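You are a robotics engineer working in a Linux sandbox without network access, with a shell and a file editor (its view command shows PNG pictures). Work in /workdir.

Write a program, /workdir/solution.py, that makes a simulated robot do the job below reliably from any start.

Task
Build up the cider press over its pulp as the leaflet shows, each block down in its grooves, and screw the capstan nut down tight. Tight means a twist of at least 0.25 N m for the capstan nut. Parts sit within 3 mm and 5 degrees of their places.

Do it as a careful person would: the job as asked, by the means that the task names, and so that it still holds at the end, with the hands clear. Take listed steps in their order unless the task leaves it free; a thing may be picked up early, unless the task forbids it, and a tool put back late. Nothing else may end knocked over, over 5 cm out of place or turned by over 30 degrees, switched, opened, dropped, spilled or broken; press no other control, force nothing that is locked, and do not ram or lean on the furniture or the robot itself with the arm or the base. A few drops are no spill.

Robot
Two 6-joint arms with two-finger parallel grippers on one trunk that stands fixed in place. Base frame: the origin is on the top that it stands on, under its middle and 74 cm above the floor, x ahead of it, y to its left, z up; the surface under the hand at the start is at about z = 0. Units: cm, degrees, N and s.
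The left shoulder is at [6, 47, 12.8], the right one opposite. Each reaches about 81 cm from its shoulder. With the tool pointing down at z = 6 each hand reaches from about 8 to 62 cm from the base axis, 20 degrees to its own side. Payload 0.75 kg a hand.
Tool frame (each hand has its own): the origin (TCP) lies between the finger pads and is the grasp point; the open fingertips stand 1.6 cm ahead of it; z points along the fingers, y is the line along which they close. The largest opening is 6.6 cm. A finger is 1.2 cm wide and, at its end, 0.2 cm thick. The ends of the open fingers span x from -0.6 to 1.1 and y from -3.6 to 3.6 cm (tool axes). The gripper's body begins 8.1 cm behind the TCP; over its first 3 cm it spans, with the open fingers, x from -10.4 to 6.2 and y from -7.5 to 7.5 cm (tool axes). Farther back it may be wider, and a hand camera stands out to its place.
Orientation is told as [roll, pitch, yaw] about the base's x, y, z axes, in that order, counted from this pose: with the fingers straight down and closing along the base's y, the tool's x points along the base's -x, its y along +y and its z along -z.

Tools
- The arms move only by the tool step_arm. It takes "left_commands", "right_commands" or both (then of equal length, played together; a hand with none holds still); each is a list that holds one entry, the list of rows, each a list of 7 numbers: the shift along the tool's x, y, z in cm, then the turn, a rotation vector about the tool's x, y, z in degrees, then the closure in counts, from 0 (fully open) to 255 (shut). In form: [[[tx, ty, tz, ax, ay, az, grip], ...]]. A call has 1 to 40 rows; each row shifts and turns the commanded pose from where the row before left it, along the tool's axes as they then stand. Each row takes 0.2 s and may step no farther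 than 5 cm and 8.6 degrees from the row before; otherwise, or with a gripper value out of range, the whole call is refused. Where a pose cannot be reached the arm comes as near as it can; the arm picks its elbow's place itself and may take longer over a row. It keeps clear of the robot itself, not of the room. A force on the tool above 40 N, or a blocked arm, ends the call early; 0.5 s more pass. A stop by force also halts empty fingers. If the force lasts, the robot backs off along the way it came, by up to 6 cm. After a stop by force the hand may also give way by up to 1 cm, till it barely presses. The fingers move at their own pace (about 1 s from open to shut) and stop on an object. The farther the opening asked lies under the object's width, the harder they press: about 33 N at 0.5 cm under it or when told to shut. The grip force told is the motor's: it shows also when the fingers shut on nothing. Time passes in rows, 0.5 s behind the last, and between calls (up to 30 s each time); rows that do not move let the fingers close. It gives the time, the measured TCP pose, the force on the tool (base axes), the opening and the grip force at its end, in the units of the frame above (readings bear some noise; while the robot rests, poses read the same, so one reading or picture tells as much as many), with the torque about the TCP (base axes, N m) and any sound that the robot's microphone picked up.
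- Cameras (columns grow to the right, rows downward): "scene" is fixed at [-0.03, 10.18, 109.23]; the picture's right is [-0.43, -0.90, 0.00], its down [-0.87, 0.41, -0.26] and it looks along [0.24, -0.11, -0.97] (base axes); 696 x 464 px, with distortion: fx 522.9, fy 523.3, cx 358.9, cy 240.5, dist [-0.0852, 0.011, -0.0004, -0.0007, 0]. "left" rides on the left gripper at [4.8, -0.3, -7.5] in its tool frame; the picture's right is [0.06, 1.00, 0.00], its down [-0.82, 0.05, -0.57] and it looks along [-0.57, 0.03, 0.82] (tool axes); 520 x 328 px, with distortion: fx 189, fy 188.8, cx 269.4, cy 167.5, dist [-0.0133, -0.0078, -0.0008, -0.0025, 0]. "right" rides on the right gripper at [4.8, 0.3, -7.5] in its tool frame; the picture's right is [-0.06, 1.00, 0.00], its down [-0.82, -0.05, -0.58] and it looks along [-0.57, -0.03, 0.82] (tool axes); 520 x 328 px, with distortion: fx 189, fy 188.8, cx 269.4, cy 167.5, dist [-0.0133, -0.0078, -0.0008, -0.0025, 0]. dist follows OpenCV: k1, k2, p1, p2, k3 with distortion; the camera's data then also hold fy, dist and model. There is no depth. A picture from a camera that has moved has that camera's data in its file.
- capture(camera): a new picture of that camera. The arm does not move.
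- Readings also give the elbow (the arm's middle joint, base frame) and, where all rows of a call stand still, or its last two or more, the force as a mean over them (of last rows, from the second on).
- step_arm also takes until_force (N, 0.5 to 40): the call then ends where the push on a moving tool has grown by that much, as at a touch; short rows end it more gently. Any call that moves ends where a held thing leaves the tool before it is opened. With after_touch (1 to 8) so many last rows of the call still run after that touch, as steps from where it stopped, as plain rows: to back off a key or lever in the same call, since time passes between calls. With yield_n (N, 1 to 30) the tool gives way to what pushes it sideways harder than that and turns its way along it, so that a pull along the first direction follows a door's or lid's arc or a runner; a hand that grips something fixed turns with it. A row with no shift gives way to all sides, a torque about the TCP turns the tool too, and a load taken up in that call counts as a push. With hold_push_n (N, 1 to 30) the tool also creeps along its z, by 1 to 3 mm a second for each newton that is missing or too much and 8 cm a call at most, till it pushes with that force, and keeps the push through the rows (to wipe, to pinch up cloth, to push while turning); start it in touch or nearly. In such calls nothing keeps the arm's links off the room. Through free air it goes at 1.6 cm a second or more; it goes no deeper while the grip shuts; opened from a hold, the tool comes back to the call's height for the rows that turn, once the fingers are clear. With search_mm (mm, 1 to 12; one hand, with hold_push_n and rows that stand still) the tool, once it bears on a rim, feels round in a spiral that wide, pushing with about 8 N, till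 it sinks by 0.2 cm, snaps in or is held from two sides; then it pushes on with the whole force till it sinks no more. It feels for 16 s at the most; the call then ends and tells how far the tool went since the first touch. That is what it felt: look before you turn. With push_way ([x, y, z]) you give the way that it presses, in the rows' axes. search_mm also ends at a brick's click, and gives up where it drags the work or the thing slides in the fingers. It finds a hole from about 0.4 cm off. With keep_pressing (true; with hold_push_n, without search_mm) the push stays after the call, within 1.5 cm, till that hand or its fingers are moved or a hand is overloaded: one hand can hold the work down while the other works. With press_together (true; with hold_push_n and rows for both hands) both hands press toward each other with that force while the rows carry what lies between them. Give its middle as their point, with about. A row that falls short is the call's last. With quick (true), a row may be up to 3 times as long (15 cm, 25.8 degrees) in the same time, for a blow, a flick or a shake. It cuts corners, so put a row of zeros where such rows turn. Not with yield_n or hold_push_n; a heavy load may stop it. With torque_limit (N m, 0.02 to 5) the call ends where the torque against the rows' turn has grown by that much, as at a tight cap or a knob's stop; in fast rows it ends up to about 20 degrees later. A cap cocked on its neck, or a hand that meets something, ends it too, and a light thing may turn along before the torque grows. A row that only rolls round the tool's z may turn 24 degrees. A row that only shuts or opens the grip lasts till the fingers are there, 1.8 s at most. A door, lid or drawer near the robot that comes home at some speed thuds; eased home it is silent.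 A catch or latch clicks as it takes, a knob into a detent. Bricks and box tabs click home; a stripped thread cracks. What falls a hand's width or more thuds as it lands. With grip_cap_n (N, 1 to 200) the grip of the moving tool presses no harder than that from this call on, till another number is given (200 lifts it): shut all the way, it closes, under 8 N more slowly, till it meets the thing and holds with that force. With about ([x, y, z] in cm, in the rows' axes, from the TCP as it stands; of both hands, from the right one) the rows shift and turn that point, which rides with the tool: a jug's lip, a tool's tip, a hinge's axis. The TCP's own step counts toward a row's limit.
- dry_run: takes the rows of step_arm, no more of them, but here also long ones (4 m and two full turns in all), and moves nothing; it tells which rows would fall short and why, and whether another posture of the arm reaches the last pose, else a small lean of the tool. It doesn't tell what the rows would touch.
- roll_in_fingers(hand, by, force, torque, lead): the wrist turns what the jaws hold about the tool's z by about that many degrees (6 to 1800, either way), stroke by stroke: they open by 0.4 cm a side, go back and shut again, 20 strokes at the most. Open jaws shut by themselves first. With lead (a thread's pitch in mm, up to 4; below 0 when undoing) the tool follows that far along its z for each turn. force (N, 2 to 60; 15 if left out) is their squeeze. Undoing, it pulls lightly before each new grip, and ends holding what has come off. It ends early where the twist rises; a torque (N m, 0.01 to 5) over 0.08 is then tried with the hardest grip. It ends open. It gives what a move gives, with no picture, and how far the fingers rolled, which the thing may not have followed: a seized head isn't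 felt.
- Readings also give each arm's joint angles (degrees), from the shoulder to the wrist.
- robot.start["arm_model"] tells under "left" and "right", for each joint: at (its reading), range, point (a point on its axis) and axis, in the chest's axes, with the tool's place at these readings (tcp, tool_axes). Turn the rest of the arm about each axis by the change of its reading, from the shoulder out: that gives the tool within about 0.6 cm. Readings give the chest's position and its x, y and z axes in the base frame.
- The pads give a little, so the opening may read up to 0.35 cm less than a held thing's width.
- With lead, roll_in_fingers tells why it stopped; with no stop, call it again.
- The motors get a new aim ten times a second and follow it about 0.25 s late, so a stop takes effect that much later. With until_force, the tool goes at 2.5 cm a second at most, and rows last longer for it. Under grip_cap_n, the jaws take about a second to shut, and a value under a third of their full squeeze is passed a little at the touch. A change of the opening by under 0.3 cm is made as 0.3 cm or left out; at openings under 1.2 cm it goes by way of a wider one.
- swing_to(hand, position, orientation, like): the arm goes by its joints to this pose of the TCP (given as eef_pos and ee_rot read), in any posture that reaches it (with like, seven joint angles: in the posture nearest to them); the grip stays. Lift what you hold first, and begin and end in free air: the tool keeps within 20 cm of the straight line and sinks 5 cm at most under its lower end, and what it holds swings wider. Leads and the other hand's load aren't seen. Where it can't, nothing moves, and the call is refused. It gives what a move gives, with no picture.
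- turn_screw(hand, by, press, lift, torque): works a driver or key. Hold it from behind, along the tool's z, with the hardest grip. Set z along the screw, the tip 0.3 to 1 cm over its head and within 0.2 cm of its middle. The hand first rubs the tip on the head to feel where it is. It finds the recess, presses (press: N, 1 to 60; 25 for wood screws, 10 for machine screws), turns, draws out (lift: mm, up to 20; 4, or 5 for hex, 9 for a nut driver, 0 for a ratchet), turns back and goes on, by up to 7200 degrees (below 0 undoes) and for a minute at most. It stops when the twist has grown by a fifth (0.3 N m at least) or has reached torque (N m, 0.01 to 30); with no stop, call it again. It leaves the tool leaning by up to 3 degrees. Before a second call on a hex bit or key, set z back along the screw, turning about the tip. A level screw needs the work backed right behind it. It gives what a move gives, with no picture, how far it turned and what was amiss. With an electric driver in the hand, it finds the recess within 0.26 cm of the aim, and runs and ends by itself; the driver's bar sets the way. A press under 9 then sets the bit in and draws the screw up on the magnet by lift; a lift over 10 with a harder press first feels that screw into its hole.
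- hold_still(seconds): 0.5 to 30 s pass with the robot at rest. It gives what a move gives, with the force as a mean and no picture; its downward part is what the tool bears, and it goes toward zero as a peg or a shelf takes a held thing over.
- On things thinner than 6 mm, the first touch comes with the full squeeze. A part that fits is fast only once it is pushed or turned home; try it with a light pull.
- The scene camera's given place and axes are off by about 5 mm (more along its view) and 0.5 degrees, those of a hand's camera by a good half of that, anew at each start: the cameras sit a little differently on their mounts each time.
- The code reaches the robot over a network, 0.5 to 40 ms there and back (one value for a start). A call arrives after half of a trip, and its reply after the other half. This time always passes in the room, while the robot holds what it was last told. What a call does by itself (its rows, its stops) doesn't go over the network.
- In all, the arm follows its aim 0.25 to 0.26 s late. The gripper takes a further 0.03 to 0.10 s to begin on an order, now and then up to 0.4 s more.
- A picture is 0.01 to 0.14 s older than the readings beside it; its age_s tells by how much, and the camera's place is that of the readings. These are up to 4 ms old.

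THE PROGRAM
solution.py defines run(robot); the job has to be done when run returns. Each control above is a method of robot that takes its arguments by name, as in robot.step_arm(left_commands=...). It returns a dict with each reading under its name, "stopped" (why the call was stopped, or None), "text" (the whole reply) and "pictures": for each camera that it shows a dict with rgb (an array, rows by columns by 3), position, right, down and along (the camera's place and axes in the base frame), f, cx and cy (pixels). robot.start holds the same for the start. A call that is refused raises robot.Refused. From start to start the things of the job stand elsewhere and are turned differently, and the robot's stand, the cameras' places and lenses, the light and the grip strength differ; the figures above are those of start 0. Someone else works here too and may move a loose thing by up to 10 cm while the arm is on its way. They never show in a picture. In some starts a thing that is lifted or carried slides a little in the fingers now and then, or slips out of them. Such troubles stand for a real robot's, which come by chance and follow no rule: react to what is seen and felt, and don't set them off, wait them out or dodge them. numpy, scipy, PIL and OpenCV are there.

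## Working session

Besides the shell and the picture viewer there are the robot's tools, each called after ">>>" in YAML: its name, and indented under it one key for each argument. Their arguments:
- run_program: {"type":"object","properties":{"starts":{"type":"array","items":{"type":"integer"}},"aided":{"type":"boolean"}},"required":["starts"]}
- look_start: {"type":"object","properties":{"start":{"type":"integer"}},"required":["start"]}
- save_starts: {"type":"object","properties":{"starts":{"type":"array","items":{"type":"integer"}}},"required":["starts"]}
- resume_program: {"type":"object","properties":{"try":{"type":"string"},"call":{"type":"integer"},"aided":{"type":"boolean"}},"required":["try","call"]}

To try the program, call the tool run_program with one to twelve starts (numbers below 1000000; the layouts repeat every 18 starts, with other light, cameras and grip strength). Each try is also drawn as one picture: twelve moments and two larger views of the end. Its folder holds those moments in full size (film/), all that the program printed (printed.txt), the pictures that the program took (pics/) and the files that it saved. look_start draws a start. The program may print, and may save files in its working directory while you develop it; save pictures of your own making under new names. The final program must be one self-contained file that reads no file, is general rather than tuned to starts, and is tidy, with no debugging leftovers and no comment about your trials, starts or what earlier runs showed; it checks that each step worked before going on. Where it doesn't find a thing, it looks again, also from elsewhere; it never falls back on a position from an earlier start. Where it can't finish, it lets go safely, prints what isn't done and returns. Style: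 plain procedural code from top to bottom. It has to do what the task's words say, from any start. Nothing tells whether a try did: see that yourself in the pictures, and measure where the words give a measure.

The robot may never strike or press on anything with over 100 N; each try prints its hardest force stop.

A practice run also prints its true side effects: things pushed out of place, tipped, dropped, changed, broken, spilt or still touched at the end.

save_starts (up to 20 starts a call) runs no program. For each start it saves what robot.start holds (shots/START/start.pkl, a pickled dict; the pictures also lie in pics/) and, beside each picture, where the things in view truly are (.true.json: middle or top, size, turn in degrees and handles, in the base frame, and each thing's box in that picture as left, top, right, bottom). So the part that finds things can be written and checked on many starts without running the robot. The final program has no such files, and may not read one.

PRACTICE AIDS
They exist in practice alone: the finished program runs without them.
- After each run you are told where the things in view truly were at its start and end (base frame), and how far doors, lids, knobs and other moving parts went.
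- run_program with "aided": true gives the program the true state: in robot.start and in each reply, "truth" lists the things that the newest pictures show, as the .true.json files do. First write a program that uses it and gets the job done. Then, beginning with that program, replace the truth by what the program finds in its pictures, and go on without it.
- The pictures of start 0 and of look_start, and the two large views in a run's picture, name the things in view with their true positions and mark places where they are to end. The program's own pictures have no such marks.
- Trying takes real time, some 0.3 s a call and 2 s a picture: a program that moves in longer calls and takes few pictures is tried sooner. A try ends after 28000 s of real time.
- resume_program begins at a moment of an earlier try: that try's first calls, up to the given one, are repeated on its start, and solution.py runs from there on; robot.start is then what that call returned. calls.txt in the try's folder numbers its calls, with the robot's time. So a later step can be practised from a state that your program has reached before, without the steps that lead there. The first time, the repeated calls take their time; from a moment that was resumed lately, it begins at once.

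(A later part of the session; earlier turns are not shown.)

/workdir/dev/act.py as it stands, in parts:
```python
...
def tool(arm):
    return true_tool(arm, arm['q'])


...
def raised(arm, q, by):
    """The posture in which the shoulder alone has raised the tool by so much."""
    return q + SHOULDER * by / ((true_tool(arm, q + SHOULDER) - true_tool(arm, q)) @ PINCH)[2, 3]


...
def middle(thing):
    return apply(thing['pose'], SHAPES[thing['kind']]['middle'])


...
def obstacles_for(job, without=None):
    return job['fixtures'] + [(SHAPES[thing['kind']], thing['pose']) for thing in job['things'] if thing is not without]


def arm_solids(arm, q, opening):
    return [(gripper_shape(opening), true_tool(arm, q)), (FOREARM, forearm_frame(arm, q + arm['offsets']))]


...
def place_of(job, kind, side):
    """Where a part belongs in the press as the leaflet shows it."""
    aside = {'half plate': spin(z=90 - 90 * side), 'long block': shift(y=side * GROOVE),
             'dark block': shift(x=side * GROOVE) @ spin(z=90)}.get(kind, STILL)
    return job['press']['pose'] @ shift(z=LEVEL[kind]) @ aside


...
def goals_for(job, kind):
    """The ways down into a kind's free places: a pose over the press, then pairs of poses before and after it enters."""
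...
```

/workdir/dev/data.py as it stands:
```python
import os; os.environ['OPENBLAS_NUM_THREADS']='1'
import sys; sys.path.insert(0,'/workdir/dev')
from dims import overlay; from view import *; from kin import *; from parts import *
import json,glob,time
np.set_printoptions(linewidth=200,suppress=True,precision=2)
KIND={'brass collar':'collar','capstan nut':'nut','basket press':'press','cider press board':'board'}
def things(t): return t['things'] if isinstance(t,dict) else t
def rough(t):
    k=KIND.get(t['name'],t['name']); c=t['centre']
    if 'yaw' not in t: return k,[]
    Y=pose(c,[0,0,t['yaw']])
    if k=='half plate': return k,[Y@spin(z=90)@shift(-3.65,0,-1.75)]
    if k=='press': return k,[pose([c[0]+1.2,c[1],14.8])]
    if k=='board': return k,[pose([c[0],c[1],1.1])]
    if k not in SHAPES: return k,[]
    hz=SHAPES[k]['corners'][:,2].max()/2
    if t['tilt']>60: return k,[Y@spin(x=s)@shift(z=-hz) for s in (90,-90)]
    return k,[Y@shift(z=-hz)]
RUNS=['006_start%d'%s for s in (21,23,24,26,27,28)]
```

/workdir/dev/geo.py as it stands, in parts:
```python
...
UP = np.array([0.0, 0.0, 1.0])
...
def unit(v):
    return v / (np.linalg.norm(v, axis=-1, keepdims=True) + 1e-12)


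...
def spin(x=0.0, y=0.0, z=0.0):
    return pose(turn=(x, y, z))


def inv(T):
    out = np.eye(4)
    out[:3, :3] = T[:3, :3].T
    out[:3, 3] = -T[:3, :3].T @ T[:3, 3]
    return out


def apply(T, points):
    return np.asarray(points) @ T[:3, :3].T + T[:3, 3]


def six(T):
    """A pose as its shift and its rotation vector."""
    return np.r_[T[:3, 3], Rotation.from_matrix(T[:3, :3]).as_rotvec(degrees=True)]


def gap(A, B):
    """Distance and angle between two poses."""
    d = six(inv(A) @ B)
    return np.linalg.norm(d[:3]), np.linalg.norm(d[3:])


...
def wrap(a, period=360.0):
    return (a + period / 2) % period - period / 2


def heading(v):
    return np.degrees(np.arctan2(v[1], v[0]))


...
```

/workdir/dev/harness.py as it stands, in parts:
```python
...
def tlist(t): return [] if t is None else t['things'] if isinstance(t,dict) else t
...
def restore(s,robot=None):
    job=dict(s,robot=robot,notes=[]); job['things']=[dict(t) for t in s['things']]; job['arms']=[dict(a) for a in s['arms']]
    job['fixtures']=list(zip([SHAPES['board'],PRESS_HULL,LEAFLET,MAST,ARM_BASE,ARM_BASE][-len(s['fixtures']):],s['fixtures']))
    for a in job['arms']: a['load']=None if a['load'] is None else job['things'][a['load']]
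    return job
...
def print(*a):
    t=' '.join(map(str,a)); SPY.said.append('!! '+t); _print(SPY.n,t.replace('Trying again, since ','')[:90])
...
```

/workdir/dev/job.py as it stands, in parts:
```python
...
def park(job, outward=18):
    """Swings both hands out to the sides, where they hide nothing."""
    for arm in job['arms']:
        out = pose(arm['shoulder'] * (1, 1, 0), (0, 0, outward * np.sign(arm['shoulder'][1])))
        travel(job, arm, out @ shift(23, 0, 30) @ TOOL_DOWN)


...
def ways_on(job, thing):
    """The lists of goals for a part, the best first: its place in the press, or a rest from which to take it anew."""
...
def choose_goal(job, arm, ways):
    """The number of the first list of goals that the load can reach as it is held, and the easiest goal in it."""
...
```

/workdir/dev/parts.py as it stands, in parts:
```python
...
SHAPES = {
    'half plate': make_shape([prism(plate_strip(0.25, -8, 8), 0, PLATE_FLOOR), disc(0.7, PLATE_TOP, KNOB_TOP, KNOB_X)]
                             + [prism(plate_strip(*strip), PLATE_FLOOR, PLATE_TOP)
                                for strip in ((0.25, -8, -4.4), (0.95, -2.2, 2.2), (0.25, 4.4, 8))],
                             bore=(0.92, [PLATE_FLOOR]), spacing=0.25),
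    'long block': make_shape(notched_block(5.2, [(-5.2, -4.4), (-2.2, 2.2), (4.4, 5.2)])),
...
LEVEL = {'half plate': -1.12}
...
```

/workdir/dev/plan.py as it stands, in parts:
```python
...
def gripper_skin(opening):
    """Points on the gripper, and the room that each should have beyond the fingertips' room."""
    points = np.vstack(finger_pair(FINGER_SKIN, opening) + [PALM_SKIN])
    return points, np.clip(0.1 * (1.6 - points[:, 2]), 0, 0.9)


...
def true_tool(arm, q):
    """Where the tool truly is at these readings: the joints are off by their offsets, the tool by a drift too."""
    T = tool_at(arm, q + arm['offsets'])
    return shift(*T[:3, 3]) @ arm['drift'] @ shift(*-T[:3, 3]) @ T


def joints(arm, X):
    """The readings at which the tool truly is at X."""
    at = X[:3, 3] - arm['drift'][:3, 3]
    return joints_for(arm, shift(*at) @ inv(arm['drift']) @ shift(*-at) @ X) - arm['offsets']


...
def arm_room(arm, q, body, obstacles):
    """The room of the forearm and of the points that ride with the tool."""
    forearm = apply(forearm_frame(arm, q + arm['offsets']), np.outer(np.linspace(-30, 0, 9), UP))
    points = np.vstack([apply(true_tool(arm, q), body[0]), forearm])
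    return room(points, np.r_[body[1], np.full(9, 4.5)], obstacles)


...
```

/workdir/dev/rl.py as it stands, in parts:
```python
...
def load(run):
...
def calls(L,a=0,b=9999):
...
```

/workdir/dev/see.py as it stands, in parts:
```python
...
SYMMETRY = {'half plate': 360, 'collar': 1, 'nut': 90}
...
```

```bash
cd /workdir/dev; export OPENBLAS_NUM_THREADS=1; python3 rl.py 020; cat > a1.py <<'E'
# estimated vs true pose of the part being inserted, per survey
from rl import *
def axis(L):
    for e in L:
        for t in tlist(e['reply'].get('truth')):
            if t['name']=='basket press': return np.array([t['centre'][0]+1.2,t['centre'][1]])
def errs(L,kinds=LEVEL):
    ax=axis(L)
    for e,f in zip(L,L[1:]):
        if e['call']=='capture' and f['call']!='capture' and ('insert' in e['stack'] or 'check_place' in e['stack']) and 'take_post' not in e['stack']:
            j=restore(f['job']); T=[t for x in (L[e['n']-1],e) for t in tlist(x['reply'].get('truth'))]; out=[]
            P=j['press']['pose']
            for th in j['things']:
                if th['kind'] in kinds and np.linalg.norm(middle(th)[:2]-P[:2,3])<7:
                    c=[t for t in T if rough(t)[0]==th['kind'] and np.linalg.norm(t['centre']-middle(th))<2]
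                    if c: out.append('%s%s e%s t%s'%(th['kind'][0],'' if th['placed'] else '*',(apply(inv(P),middle(th)))[:2].round(2),(np.array(c[-1]['centre'][:2])-ax).round(2)))
            print(e['n'],'chk' if 'check_place' in e['stack'] else 'ins',*out,*f['said'])
if __name__=='__main__':
    L=load(sys.argv[1]); print(axis(L),L[-1]['job']['press']['pose'][:3,3],heading(L[-1]['job']['press']['pose'][:3,0])); errs(L,sys.argv[2:] or LEVEL)
E
python3 a1.py 020:0 'long block' 'dark block' | head -40
```

```text
== 020_start0
 find_pre@1 take_pos@4
 approach@8 pick@10 insert(L half plate)@16 0.04/-0.04 -> 0.06/-0.03
 approach@31 pick@33 insert(L half plate)@39 0.04/-0.04 -> 0.05/-0.02
 approach@59 pick@61 insert(R long block)@67 0.09/0.03 -> 0.17/0.00
 approach@83 pick@85 set_down(R long block)@91
 approach@99 pick@101 insert(R long block)@107 0.02/0.01 -> 0.09/-0.03
 approach@126 pick@128 insert(R dark block)@134 0.02/0.08 -> 0.16/0.10
 approach@148 pick@150 insert(R dark block)@156 0.07/0.07 -> 0.23/0.01
 approach@170 pick@172 insert(L thrust bar)@178 0.14/0.16 0.10/0.61 0.10/0.12 -> 0.02/0.22
 approach@206 pick@208 insert(R collar)@214 0.23/0.46 0.11/0.04 -> 0.07/0.05
 approach@238 pick@240 insert(R nut)@246 0.20/0.29 -> 0.02/1.18 screw_do@265 1.19/0.01 1.02/0.05 0.89/0.06 0.74/-0.00 0.58/0.09 0.45/0.01 0.32/0.01 0.15/0.65 leave@351
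!! The press is built up and the nut is tight (0.65 N m).
 @353
== 020_start1
 find_pre@1 take_pos@4
 approach@8 pick@10 insert(L half plate)@16 0.07/0.05 -> 0.10/-0.05
 approach@34 pick@36 insert(L half plate)@42 0.00/0.04 -> 0.20/-0.01
 approach@65 pick@67 insert(R long block)@73 0.08/0.04 -> 0.14/0.01
 approach@91 pick@93 insert(R long block)@99 0.18/0.39 0.14/0.04 0.05/-0.02 -> 0.17/-0.03
 approach@136 pick@140 insert(R dark block)@147 0.11/0.07 -> 0.15/-0.03
 approach@164 pick@169 insert(R dark block)@175 0.07/0.22 -> 0.17/0.06
 approach@194 pick@196 insert(L thrust bar)@202 0.14/-0.01 0.03/0.29 -> 0.05/0.17
 approach@224 pick@226 insert(R collar)@233 0.08/-0.37 -> 0.18/0.08
 approach@259 pick@261 insert(R nut)@267 0.17/0.15 -> 0.05/1.23 screw_do@284 1.19/0.05 1.01/0.01 0.87/-0.01 0.72/-0.01 0.55/0.10 0.42/0.04 0.28/-0.00 0.09/0.44
!! While leaving, the left arm cannot reach there.
!! While leaving, the left arm cannot reach there.
!! While leaving, the left arm cannot reach there.
!! While leaving, the left arm cannot reach there.
!! The press is built up and the nut is tight (0.67 N m).
 -0.00/0.67 @388
== 020_start13
 find_pre@1 take_pos@4
 approach@8 pick@10 insert(L half plate)@16 0.07/0.02 -> 0.06/-0.02
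 approach@35 pick@37 insert(L half plate)@43 0.06/0.00 -> 0.02/-0.05
 approach@61 pick@63 insert(R long block)@70 0.12/0.02 0.09/0.03 -> 0.13/-0.00
 approach@94 pick@96 insert(R long block)@102
!! Trying again, since the right arm finds no free way.
 get_clea@104
 approach@113 pick@115 insert(R long block)@121 0.04/-0.00 -> 0.02/-0.02
 approach@135 pick@137 insert(R dark block)@143 0.06/0.05 -> 0.14/0.10
 approach@159 pick@164 insert(R dark block)@170 0.13/0.22 0.14/0.05 0.14/0.03
!! Trying again, since the dark block lies 0.3 cm beside and 0.0 cm over its place.
!! Trying again, since the right arm cannot reach there.
!! Trying again, since the right arm cannot reach there.
!! Trying again, since the right arm cannot reach there.
!! Trying again, since the right arm cannot reach there.
!! Trying again, since the right arm cannot reach there.
!! Trying again, since the right arm cannot reach there.
!! Trying again, since the right arm cannot reach there.
!! Trying again, since the right arm cannot reach there.
!! While leaving, the right arm cannot reach there.
!! While leaving, the right arm cannot reach there.
!! While leaving, the right arm cannot reach there.
!! While leaving, the right arm cannot reach there.
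!! Not done: a dark block is not in its place, a thrust bar is not in its place, a collar is not in its place, a nut is not in its place, the nut is not tight.
 -> 0.34/0.02 @200
== 020_start4
 find_pre@1 take_pos@4
 approach@8 pick@10 insert(L half plate)@16 0.03/0.13 -> 0.04/-0.02
 approach@34 pick@36 insert(L half plate)@42 0.07/0.02 -> 0.02/-0.02
 approach@58 pick@60 insert(R long block)@66 0.10/0.10 -> 0.15/0.02
 approach@86 pick@88 insert(R long block)@94 0.00/-0.01 -> 0.09/-0.02
 approach@112 pick@114 insert(R dark block)@120 0.16/0.04 0.11/0.06 -> 0.20/0.08
 approach@147 pick@157 insert(R dark block)@163 0.08/0.01 -> 0.18/-0.01
 approach@184 pick@186 insert(L thrust bar)@193 0.12/0.04 0.02/0.12 -> 0.02/0.11
 approach@214 pick@216 insert(R collar)@222 0.11/0.37 0.09/-0.18 -> 0.03/0.08
 approach@248 pick@250 insert(R nut)@256 0.10/0.20 -> 0.02/1.20 screw_do@271 1.18/0.01 1.03/0.10 0.91/0.06 0.76/0.04 0.61/0.04 0.48/0.02 0.33/0.08 0.20/0.37
!! While leaving, the left arm cannot reach there.
!! While leaving, the left arm cannot reach there.
!! While leaving, the left arm cannot reach there.
!! While leaving, the left arm cannot reach there.
!! The press is built up and the nut is tight (0.69 N m).
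 0.04/0.69 @371
[34.   0.5] [33.97  0.6  14.8 ] 0.059964648778007563
20 ins
23 ins
26 ins 0.04/-0.04
30 chk -> 0.06/-0.03
43 ins
49 ins
54 ins 0.04/-0.04
58 chk -> 0.05/-0.02
71 ins l* e[ 0.16 -3.4 ] t[ 0.2 -3.4]
75 ins l* e[ 0.06 -3.32] t[ 0.1 -3.3]
78 ins l* e[ 0.11 -3.23] t[ 0.1 -3.2] 0.09/0.03
82 chk l e[ 0.15 -3.2 ] t[ 0.2 -3.2] -> 0.17/0.00
111 ins l e[ 0.17 -3.21] t[ 0.2 -3.2] l* e[-0.08  3.45] t[-0.1  3.4]
115 ins l e[ 0.17 -3.22] t[ 0.2 -3.2] l* e[-0.08  3.41] t[-0.1  3.4]
121 ins l e[ 0.18 -3.25] t[ 0.2 -3.2] l* e[-0.05  3.38] t[-0.1  3.4] 0.02/0.01
125 chk l e[ 0.18 -3.23] t[ 0.2 -3.2] l e[-0.04  3.37] t[0.  3.4] -> 0.09/-0.03
136 ins l e[ 0.19 -3.22] t[ 0.2 -3.2] l e[-0.02  3.4 ] t[0.  3.4] d* e[-3.04 -0.16] t[-3.  -0.2]
140 ins l e[ 0.19 -3.22] t[ 0.2 -3.2] l e[-0.02  3.4 ] t[0.  3.4] d* e[-3.27 -0.21] t[-3.3 -0.2]
143 ins l e[ 0.21 -3.23] t[ 0.2 -3.2] l e[-0.02  3.41] t[0.  3.4] d* e[-3.2 -0.1] t[-3.2 -0.1] 0.02/0.08
147 chk l e[ 0.22 -3.21] t[ 0.2 -3.2] l e[-0.01  3.41] t[0.  3.4] d e[-3.17 -0.09] t[-3.2 -0.1] -> 0.16/0.10
158 ins l e[ 0.21 -3.21] t[ 0.2 -3.2] l e[-0.03  3.4 ] t[0.  3.4] d e[-3.2  -0.06] t[-3.2 -0.1] d* e[3.37 0.14] t[3.4 0.1]
162 ins l e[ 0.22 -3.23] t[ 0.2 -3.2] l e[-0.02  3.4 ] t[0.  3.4] d e[-3.19 -0.07] t[-3.2 -0.1] d* e[3.33 0.03] t[3.3 0. ]
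165 ins l e[ 0.23 -3.24] t[ 0.2 -3.2] l e[-0.02  3.39] t[0.  3.4] d e[-3.17 -0.08] t[-3.2 -0.1] d* e[3.46 0.11] t[3.5 0.1] 0.07/0.07
169 chk l e[ 0.25 -3.22] t[ 0.2 -3.2] l e[-0.01  3.39] t[0.  3.4] d e[-3.17 -0.08] t[-3.1 -0.1] d e[3.42 0.19] t[3.4 0.2] -> 0.23/0.01
182 ins l e[ 0.27 -3.22] t[ 0.2 -3.2] l e[0.03 3.38] t[0.  3.4] d e[-3.16 -0.05] t[-3.1 -0.1] d e[3.46 0.2 ] t[3.4 0.2]
187 ins l e[ 0.29 -3.22] t[ 0.2 -3.2] l e[0.02 3.38] t[0.  3.4] d e[-3.16 -0.04] t[-3.1 -0.1] d e[3.47 0.21] t[3.4 0.2]
190 ins l e[ 0.28 -3.21] t[ 0.2 -3.2] l e[0.03 3.39] t[0.  3.4] d e[-3.16 -0.07] t[-3.1 -0.1] d e[3.47 0.21] t[3.4 0.2] 0.14/0.16
193 ins l e[ 0.29 -3.2 ] t[ 0.2 -3.2] l e[0.03 3.39] t[0.  3.4] d e[-3.14 -0.09] t[-3.1 -0.1] d e[3.46 0.21] t[3.4 0.2]
196 ins l e[ 0.3  -3.21] t[ 0.3 -3.2] l e[0.03 3.38] t[0.  3.4] d e[-3.12 -0.08] t[-3.1 -0.1] d e[3.46 0.19] t[3.4 0.2] 0.10/0.61
201 ins l e[ 0.3  -3.21] t[ 0.3 -3.2] l e[0.02 3.4 ] t[0.  3.4] d e[-3.11 -0.12] t[-3.1 -0.1] d e[3.46 0.16] t[3.5 0.1] 0.10/0.12
205 chk l e[ 0.31 -3.22] t[ 0.3 -3.2] l e[0.04 3.4 ] t[0.  3.4] d e[-3.13 -0.12] t[-3.1 -0.1] d e[3.48 0.13] t[3.5 0.1] -> 0.02/0.22
218 ins l e[ 0.27 -3.23] t[ 0.3 -3.2] l e[0.01 3.36] t[0.  3.4] d e[-3.12 -0.16] t[-3.1 -0.1] d e[3.46 0.14] t[3.5 0.1]
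221 ins l e[ 0.27 -3.34] t[ 0.3 -3.2] l e[0.01 3.36] t[0.  3.4] d e[-3.11 -0.17] t[-3.1 -0.1] d e[3.45 0.15] t[3.5 0.1]
226 ins l e[ 0.27 -3.43] t[ 0.3 -3.2] l e[0.   3.36] t[0.  3.4] d e[-3.12 -0.17] t[-3.1 -0.1] d e[3.44 0.15] t[3.5 0.1] 0.23/0.46
232 ins l e[ 0.27 -3.44] t[ 0.3 -3.2] l e[-0.    3.36] t[0.  3.4] d e[-3.13 -0.17] t[-3.1 -0.1] d e[3.44 0.15] t[3.5 0.1] 0.11/0.04
237 chk l e[ 0.27 -3.4 ] t[ 0.3 -3.2] l e[0.   3.35] t[0.  3.4] d e[-3.13 -0.18] t[-3.1 -0.1] d e[3.44 0.11] t[3.5 0.1] -> 0.07/0.05
250 ins l e[ 0.24 -3.23] t[ 0.3 -3.2] l e[-0.   3.4] t[0.  3.4] d e[-3.18 -0.12] t[-3.1 -0.1] d e[3.46 0.09] t[3.5 0.1]
257 ins l e[ 0.25 -3.23] t[ 0.3 -3.2] l e[-0.03  3.41] t[0.  3.4] d e[-3.18 -0.1 ] t[-3.1 -0.1] d e[3.49 0.08] t[3.5 0.1]
260 ins l e[ 0.26 -3.24] t[ 0.3 -3.2] l e[-0.04  3.41] t[0.  3.4] d e[-3.17 -0.1 ] t[-3.1 -0.1] d e[3.5  0.09] t[3.5 0.1] 0.20/0.29
```

```bash
cd /workdir/dev; export OPENBLAS_NUM_THREADS=1; cat > a2.py <<'E'
# history of each part's offset from its nominal place (estimate): accepted, released, at each later layer's end; and truth at the end
from rl import *
from a1 import axis
def off(j,th):
    P=j['press']['pose']; k=th['kind']
    pl=[place_of(j,k,s)@spin(z=a) for s in(1,-1) for a in range(0,360,SYMMETRY.get(k,180))]
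    Q=min(pl,key=lambda Q:sum(gap(Q,th['pose'])))
    d=apply(inv(P),middle(th))-apply(inv(P)@Q,SHAPES[k]['middle'])
    return d,wrap(heading(th['pose'][:3,0])-heading(Q[:3,0]))
def hist(L):
    H={}; last=None
    for e,f in zip(L[1:],L[2:]):
        tag=None
        if 'let_go' in f['stack'] and 'insert' in e['stack']: tag='acc'
        if 'check_place' in e['stack'] and 'check_place' not in f['stack']: tag='rel'
        if tag:
            j=restore(f['job']); P=j['press']['pose']
            for th in j['things']:
                m=apply(inv(P),middle(th))
                if np.linalg.norm(m[:2])<7 and m[2]>-2 and th['kind'] not in('nut','collar'):
                    key=(th['kind'][0],*np.round(m[:2]/3.5).astype(int).tolist()); d,a=off(j,th)
                    if tag=='rel' or not th['placed']: H.setdefault(key,[]).append('%s%d,%d'%('*'*(tag=='acc'),round(d[0]*100),round(d[1]*100))+('(%.0f)'%a if tag=='acc' else ''))
    for k,v in H.items(): print('  %s%+d%+d'%k,*v)
if __name__=='__main__':
  for r in sys.argv[1:]:
    for d in sorted(glob.glob(f'/workdir/runs/{r}*')): print('==',os.path.basename(d)); hist(load(os.path.basename(d)))
E
python3 a2.py 020; python3 - <<'E'
from rl import *
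L=load('020:13'); calls(L,160,200)
E
```

```text
== 020_start0
  h-1+0 *2,4(0) 5,-2 4,-3 4,1 7,3 6,0 3,-2 7,-4 1,-1 1,2
  h+1+0 *-2,3(-0) -5,3 -5,9 -2,9 1,8 -1,10 2,6 -5,18 7,16
  l+0-1 *11,7(1) 15,10 18,7 22,9 25,8 31,8 27,-10 27,5
  l+0+1 *-5,8(1) -4,7 -1,11 -1,9 4,10 0,5 -3,13
  d-1+0 *10,-10(2) 13,-9 13,-8 17,-12 17,-18 15,-12
  d+1+0 *16,11(2) 12,19 18,13 14,11 21,8
  t+0+0 *-7,-7(2) -2,0 -15,-2 -14,-3
== 020_start1
  h-1+0 *2,-7(0) 6,-8 8,-9 7,-3 6,11 7,13 4,18 10,1 14,15 8,13
  h+1+0 *0,0(-0) 20,-7 18,3 12,7 15,13 12,11 11,3 14,14 15,15
  l+0-1 *12,-2(1) 15,2 11,11 11,16 13,17 18,15 15,19 16,21
  l+0+1 *1,13(-1) 4,15 5,20 6,17 9,15 10,18 10,20
  d-1+0 *14,3(1) 14,5 12,3 19,5 20,-6 14,1
  d+1+0 *14,2(1) 15,8 16,6 16,6 15,7
  t+0+0 *1,-3(1) 3,-1 1,0 1,2
== 020_start13
  h-1+0 *-7,-1(-0) -7,-1 -5,-4 -4,1 -6,-4 -3,-5 -5,-9
  h+1+0 *-1,6(-1) 0,2 0,2 1,-4 4,-1 2,-3
  l+0-1 *10,3(-0) 12,4 14,0 16,2 25,3
  l+0+1 *-3,-3(0) 1,-3 3,0 7,-2
  d-1+0 *10,0(1) 12,1 19,-1
  d+1+0 *20,20(1) 25,23
== 020_start4
  h-1+0 *3,-1(0) 4,-1 4,-3 4,6 2,5 6,5 3,3 4,4 8,4 3,4
  h+1+0 *7,0(0) 2,2 3,11 2,6 5,9 3,8 3,4 5,11 4,11
  l+0-1 *3,13(0) 6,13 7,11 15,13 13,14 17,12 21,15 17,12
  l+0+1 *-1,6(0) 1,9 8,10 5,8 10,8 11,9 8,9
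  d-1+0 *15,7(0) 18,9 14,10 19,3 21,5 15,4
  d+1+0 *17,3(1) 17,6 20,0 20,2 19,-2
  t+0+0 *0,-2(-0) 0,-1 3,0 -1,0
160 417.1 approach/seek/park r19 p[27.91, -54.1, 29.92] F[ 7 -2  6] op2.97 
161  approach/seek/look_down scene
162 437.6 approach/travel r28 p[44.0, -14.51, 10.31] F[-12 -10   0] op4.58 
163  approach/look_about/look right
164 444.6 pick/line_up/glide r7 p[43.53, -14.92, 5.88] F[-2 -1  4] op4.58 
165  pick/look right
166 446.2 pick/line_up/glide r4 p[43.03, -15.03, 3.5] F[2 1 3] op4.58 
167 447.4 pick/set_grip r1 p[43.02, -15.03, 3.48] F[-4 -4  1] op1.93 
168 449.1 pick/glide r6 p[42.89, -15.02, 7.64] F[ 0  1 -6] op1.93 
169  pick/regard_load/look right
170 453.6 insert/take_post/travel l14 p[30.19, 12.74, 28.82] F[-7  7 -6] op6.61 
171  insert/take_post/survey left
172 460.3 insert/travel r16 p[37.05, -1.49, 22.64] F[1 1 5] op1.93 
173  insert/survey/look right
174  insert/survey/look left
175 466.2 insert/get_ready/line_up r4 p[37.34, -2.04, 20.7] F[14 18  5] op1.93 
176 467.1 insert/get_ready/line_up r2 p[37.24, -2.05, 20.63] F[-4 -5 -7] op1.93 
177 468.1 insert/get_ready/line_up r2 p[37.13, -1.97, 20.68] F[ 0 -1 -1] op1.93 
178 469.0 insert/get_ready/line_up r2 p[37.19, -1.95, 20.72] F[2 2 0] op1.93 
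179  insert/survey/look right
180  insert/survey/look left
181 474.1 insert/heave r5 p[37.33, -1.78, 19.66] F[-5 -7  2] op1.93 
182  insert/survey/look right
183  insert/survey/look left
    0.13/0.22
184 478.9 insert/heave r4 p[37.26, -1.86, 20.63] F[ 6  7 -3] op1.93 
185 479.8 insert/get_ready/line_up r2 p[37.12, -1.84, 20.64] F[-11 -14  -6] op1.93 
186 481.2 insert/heave r4 p[37.24, -1.66, 19.7] F[-2 -4  3] op1.93 
187  insert/survey/look right
188  insert/survey/look left
    0.14/0.05
189 486.4 insert/heave r4 p[37.12, -1.75, 20.82] F[ 7 11  0] op1.93 
190 487.4 insert/get_ready/line_up r2 p[37.07, -1.98, 20.77] F[-4 -5 -4] op1.93 
191 488.3 insert/get_ready/line_up r2 p[37.21, -1.85, 20.84] F[-4 -6 -4] op1.93 
192 489.2 insert/get_ready/line_up r2 p[37.18, -1.89, 20.84] F[-1 -1 -3] op1.93 
193 490.8 insert/heave r5 p[37.31, -1.69, 19.68] F[ 5  7 10] op1.93 
194  insert/survey/look right
195  insert/survey/look left
    0.14/0.03
196 495.2 let_go/set_grip r1 p[37.34, -1.63, 19.37] F[1 2 4] op3.01 
197 496.9 let_go/glide r6 p[37.48, -2.16, 23.82] F[-12 -16  -9] op3.01 
198  check_place/survey/look right
199  check_place/survey/look left
    !! Trying again, since the dark block lies 0.3 cm beside and 0.0 cm over its place.
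    !! Trying again, since the right arm cannot reach there.
    !! Trying again, since the right arm cannot reach there.
    !! Trying again, since the right arm cannot reach there.
    !! Trying again, since the right arm cannot reach there.
    !! Trying again, since the right arm cannot reach there.
    !! Trying again, since the right arm cannot reach there.
    !! Trying again, since the right arm cannot reach there.
    !! Trying again, since the right arm cannot reach there.
    !! While leaving, the right arm cannot reach there.
    !! While leaving, the right arm cannot reach there.
    !! While leaving, the right arm cannot reach there.
    !! While leaving, the right arm cannot reach there.
    !! Not done: a dark block is not in its place, a thrust bar is not in its place, a collar is not in its place, a nut is not in its place, the nut is not tight.
    -> 0.34/0.02
200 501.5  
```

```bash
cd /workdir/dev; export OPENBLAS_NUM_THREADS=1; python3 - <<'E'
from rl import *
L=load('020:13'); calls(L,94,113)
j=restore(L[104]['job']); R=j['arms'][1]; Lf=j['arms'][0]; th=R['load']
print(R['q'],Lf['q'],tool(Lf)[:3,3],R['grasp']['site'][:3,3],six(inv(R['hold'])),six(inv(R['hold'])@inv(R['grasp']['held'])))
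n,goal=choose_goal(j,R,ways_on(j,th)); print(n)
for P in goal:
    q=joints(R,P@inv(R['hold'])); print(q,arm_room(R,q,gripper_skin(2),obstacles_for(j,th)),arm_room(R,q,gripper_skin(2),arm_solids(Lf,Lf['q'],6.6)))
print(arm_room(R,R['q'],gripper_skin(2),obstacles_for(j,th)))
for t in j['things']: print(t['kind'],middle(t),t['placed'],round(t['score'],2))
E
```

```text
    -> 0.13/-0.00
94 230.3 approach/travel r27 p[21.41, -11.99, 10.68] F[0 5 2] op4.62 
95  approach/look_about/look right
96 242.6 pick/line_up/glide r7 p[22.84, -12.09, 6.54] F[-1  2  4] op4.62 
97  pick/look right
98 244.6 pick/line_up/glide r5 p[23.91, -12.18, 4.23] F[0 2 4] op4.62 
99 245.7 pick/set_grip r1 p[23.99, -12.24, 4.19] F[-1 -2  4] op1.93 
100 247.4 pick/glide r6 p[24.17, -12.34, 8.72] F[ 1  1 -7] op1.93 
101  pick/regard_load/look right
102 250.1 insert/take_post/travel l6 p[41.01, 13.56, 28.17] F[-16   7  -7] op6.61 
103  insert/take_post/survey left
    !! Trying again, since the right arm finds no free way.
104 264.4 get_clear/glide r3 p[24.24, -12.28, 11.03] F[ 1  0 -8] op1.93 
105 275.4 get_clear/set_down/travel r23 p[34.42, -22.19, 6.2] F[2 0 4] op1.93 
106  get_clear/set_down/regard_load right
107 277.1 get_clear/set_down/line_up r3 p[34.36, -21.76, 4.59] F[ 2 -1  4] op1.93 
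108 278.7 get_clear/set_down/heave r5 p[34.14, -21.74, 3.44] F[-8 -4  6] op1.93 
109 279.8 get_clear/set_down/heave r3 p[34.25, -21.52, 3.38] F[-8 -4 12] op1.93 
110 280.8 get_clear/set_down r2 p[34.44, -21.38, 3.57] F[-8 -3 -1] op1.93 
111 281.7 get_clear/let_go/set_grip r1 p[34.45, -21.37, 3.58] F[-4 -2 -1] op3.01 
112 283.4 get_clear/let_go/glide r6 p[35.49, -22.78, 7.99] F[ 0  1 -7] op3.01 
113 293.9 approach/travel r2 p[36.32, -23.84, 10.02] F[ 0  1 -8] op4.62 
[ 83.33  20.01 108.88 -57.1   57.   111.95] [-26.04  33.16  50.5  -47.59  95.46  82.71] [40.64 12.24 26.8 ] [-1.3   0.    2.25] [ -1.64   0.02   3.23   0.29 134.88  -0.81] [ 0.13 -0.02  0.03 -0.5  -0.12 -0.46]
0
[ 78.14  47.66  37.97 -46.25  82.93  73.97] 0.9249888287115642 2.5
[ 78.14  47.41  43.18 -46.65  79.36  77.43] 0.9249888287115531 2.5
[ 78.14  47.48  44.97 -46.86  78.02  78.75] 0.6901189238879194 2.5
2.5
half plate [30.26 -0.1  15.41] True 0.63
half plate [37.62 -0.1  15.41] True 0.58
long block [34.1  -3.34 16.27] True 0.63
thrust bar [30.94 34.66  2.21] False 0.69
long block [ 26.85 -14.26   6.86] False 0.6
nut [ 19.44 -30.57   2.09] False 0.57
dark block [ 40.2  -16.13   2.23] False 0.37
dark block [ 26.55 -22.71   2.25] False 0.37
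collar [ 38.12 -31.23   2.81] False 0.41
```

```bash
cd /workdir/dev; export OPENBLAS_NUM_THREADS=1; cat > a3.py <<'E'
# per lowering: predicted landing (by shoulder alone), landing by readings, landing by vision -- radial, tangential; joint changes
from rl import *
def go(L):
    for e in L[1:-4]:
        if e['stack'][-4:-1]==['heave','drive','play'] and 'insert' in e['stack'] and L[e['n']+1]['call']=='capture':
            j0,j1,j2=(restore(L[e['n']+k]['job']) for k in(0,1,3)); i=[a['load'] is not None for a in j0['arms']].index(True)
            a0,a1,a2=(j['arms'][i] for j in(j0,j1,j2)); k=a0['load']['kind']
            mid=lambda T:apply(T,SHAPES[k]['middle']*(1,1,0))
            goal=min(goals_for(j0,k),key=lambda g:sum(gap(g[-1],a0['load']['pose'])))[-1]
            r=unit((mid(goal)-a0['shoulder'])*(1,1,0)); B=np.array([r,np.cross(UP,r)])
            pred=true_tool(a0,raised(a0,a0['q'],(a1['load']['pose']-a0['load']['pose'])[2,3]))@a0['hold']
            th2=a2['load'] or min(j2['things'],key=lambda t:gap(t['pose'],a1['load']['pose'])[0])
            print(e['n'],a0['name'][0],k[:4],'pred',B@(mid(pred)-mid(goal)),'read',B@(mid(a1['load']['pose'])-mid(pred)),'vis',B@(mid(th2['pose'])-mid(a1['load']['pose'])),'dq',a1['q']-a0['q'],'z %.2f'%(th2['pose']-goal)[2,3])
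for r in sys.argv[1:]: print(r); go(load(r))
E
python3 a3.py 020:0 020:1 020:4 020:13 | grep -v -e coll -e nut
```

```text
020:0
020:1
020:4
020:13
```

```bash
cd /workdir/dev; export OPENBLAS_NUM_THREADS=1; sed -i "s/e\['stack'\]\[-4:-1\]==\['heave','drive','play'\]/'heave' in e['stack']/" a3.py; python3 a3.py 020:0 020:1 020:4 020:13 | grep -v -e coll -e nut
```

```text
020:0
24 l half pred [-0.02  0.03] read [-0.02  0.06] vis [ 0.01 -0.04] dq [-0.    1.65 -0.13  0.15  0.18 -0.04] z -0.06
52 l half pred [0.02 0.03] read [-0.02 -0.03] vis [-0.03 -0.01] dq [ 0.04  1.72 -0.02 -0.19  0.11  0.22] z -0.05
76 r long pred [ 0.02 -0.03] read [ 0.03 -0.02] vis [ 0.   -0.01] dq [ 0.01  1.04 -0.02 -0.08 -0.05  0.02] z 0.01
119 r long pred [-0.04  0.01] read [ 0.06 -0.02] vis [-0.02  0.03] dq [-0.07  0.91  0.43  0.06 -0.55  0.08] z -0.02
141 r dark pred [-0.03 -0.01] read [ 0.02 -0.06] vis [0.01 0.06] dq [-0.05  1.02  0.04 -0.04 -0.11 -0.04] z 0.02
163 r dark pred [-0.    0.01] read [ 0.03 -0.1 ] vis [-0.    0.05] dq [-0.09  1.18 -0.25  0.03  0.19  0.31] z 0.02
188 l thru pred [0.08 0.05] read [0.03 0.  ] vis [ 0.02 -0.02] dq [ 0.01  1.11 -0.    0.01 -0.07 -0.08] z 3.00
194 l thru pred [ 0.12 -0.12] read [-0.01  0.11] vis [-0.02 -0.02] dq [-0.05  0.68 -0.17  0.44  0.29 -0.07] z 0.60
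199 l thru pred [ 0.04 -0.06] read [-0.02 -0.04] vis [0.01 0.  ] dq [-0.1   1.07  0.02  0.14  0.1  -0.34] z 0.10
020:1
27 l half pred [ 0.05 -0.09] read [0.09 0.05] vis [-0.07  0.04] dq [ 0.01  1.98 -0.18  0.13 -0.04  0.02] z 0.00
58 l half pred [0.03 0.06] read [-0.01 -0.05] vis [-0.01 -0.02] dq [ 0.05  1.49  0.17 -0.28 -0.07  0.29] z 0.04
84 r long pred [0.02 0.  ] read [ 0.05 -0.08] vis [-0.01  0.01] dq [-0.11  1.2  -0.06  0.01 -0.07  0.03] z 0.03
115 r long pred [0.03 0.01] read [ 0.14 -0.07] vis [0.01 0.01] dq [-0.02  1.02 -0.1  -0.31 -0.2   0.35] z 0.34
123 r long pred [ 0.02 -0.04] read [0.1  0.03] vis [ 0.02 -0.02] dq [ 0.03  1.35 -0.18 -0.09 -0.07 -0.02] z -0.01
129 r long pred [0.04 0.01] read [ 0.01 -0.01] vis [-0.03  0.01] dq [ 0.    1.35 -0.19 -0.03  0.14 -0.07] z -0.06
157 r dark pred [0.06 0.05] read [ 0.   -0.06] vis [0.04 0.01] dq [ 0.    1.38 -0.13 -0.15  0.09 -0.09] z -0.01
187 r dark pred [-0.03  0.02] read [ 0.05 -0.05] vis [ 0.01 -0.01] dq [-0.01  1.03 -0.07 -0.07 -0.08  0.07] z 0.14
211 l thru pred [0.14 0.01] read [-0.04  0.03] vis [0.02 0.02] dq [-0.02  1.26  0.02  0.13  0.14 -0.38] z 2.84
217 l thru pred [ 0.01 -0.03] read [0.   0.03] vis [0.01 0.01] dq [-0.02  0.92  0.14  0.2  -0.08 -0.47] z 0.17
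020:4
27 l half pred [-0.04 -0.02] read [0.09 0.05] vis [-0.07 -0.02] dq [-0.02  1.81 -0.23  0.18  0.01  0.08] z -0.02
51 l half pred [ 0.05 -0.03] read [-0.01  0.08] vis [0.   0.01] dq [-0.    1.52  0.23  0.25 -0.23 -0.26] z -0.02
79 r long pred [ 0.08 -0.03] read [0.03 0.07] vis [-0.   -0.01] dq [ 0.1   1.08  0.09 -0.09 -0.16  0.15] z 0.03
105 r long pred [-0.02  0.04] read [-0.02 -0.06] vis [0.02 0.01] dq [ 0.04  0.89  0.13 -0.28  0.01  0.18] z -0.03
133 r dark pred [ 0.03 -0.04] read [0.12 0.04] vis [ 0.   -0.01] dq [ 0.05  1.13 -0.01 -0.03 -0.31 -0.03] z 0.03
140 r dark pred [ 0.07 -0.01] read [0.03 0.02] vis [ 0.01 -0.03] dq [-0.01  0.94  0.28  0.07 -0.36 -0.11] z 0.03
177 r dark pred [ 0.   -0.04] read [ 0.05 -0.01] vis [-0.02 -0.03] dq [ 0.03  1.11 -0.02 -0.08 -0.12  0.02] z -0.01
201 l thru pred [0.07 0.04] read [0.   0.04] vis [-0.01  0.01] dq [ 0.03  1.25 -0.    0.04  0.02 -0.22] z 2.87
207 l thru pred [ 0.04 -0.05] read [-0.    0.01] vis [-0.03  0.03] dq [-0.05  1.03 -0.01  0.18  0.07 -0.26] z 0.09
020:13
28 l half pred [-0.05 -0.01] read [ 0.07 -0.01] vis [-0.04 -0.04] dq [-0.04  1.53  0.32  0.07 -0.45  0.01] z 0.00
54 l half pred [0.02 0.06] read [-0.06  0.  ] vis [-0.01 -0.02] dq [ 0.03  1.69 -0.   -0.01  0.16  0.03] z -0.05
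79 r long pred [-0. -0.] read [ 0.07 -0.11] vis [-0.    0.01] dq [-0.03  1.13 -0.06 -0.27 -0.06  0.08] z 0.01
87 r long pred [ 0.07 -0.02] read [-0.01 -0.06] vis [-0.02  0.01] dq [ 0.09  1.17 -0.03 -0.37  0.11  0.24] z 0.02
128 r long pred [-0.01 -0.01] read [-0.04  0.  ] vis [-0.    0.01] dq [-0.    0.97 -0.15  0.09  0.21  0.01] z -0.02
152 r dark pred [0.03 0.01] read [ 0.04 -0.01] vis [-0.    0.01] dq [-0.04  1.1   0.06  0.05 -0.17 -0.11] z 0.03
181 r dark pred [ 0.03 -0.01] read [ 0.09 -0.02] vis [0.01 0.01] dq [-0.    1.05  0.13 -0.   -0.36 -0.03] z 0.09
186 r dark pred [0.03 0.05] read [0.09 0.01] vis [ 0.02 -0.01] dq [-0.01  1.15 -0.26  0.07  0.01  0.01] z 0.02
193 r dark pred [ 0.06 -0.04] read [0.09 0.01] vis [-0.    0.01] dq [ 0.02  1.2   0.05 -0.   -0.28  0.  ] z 0.01
```

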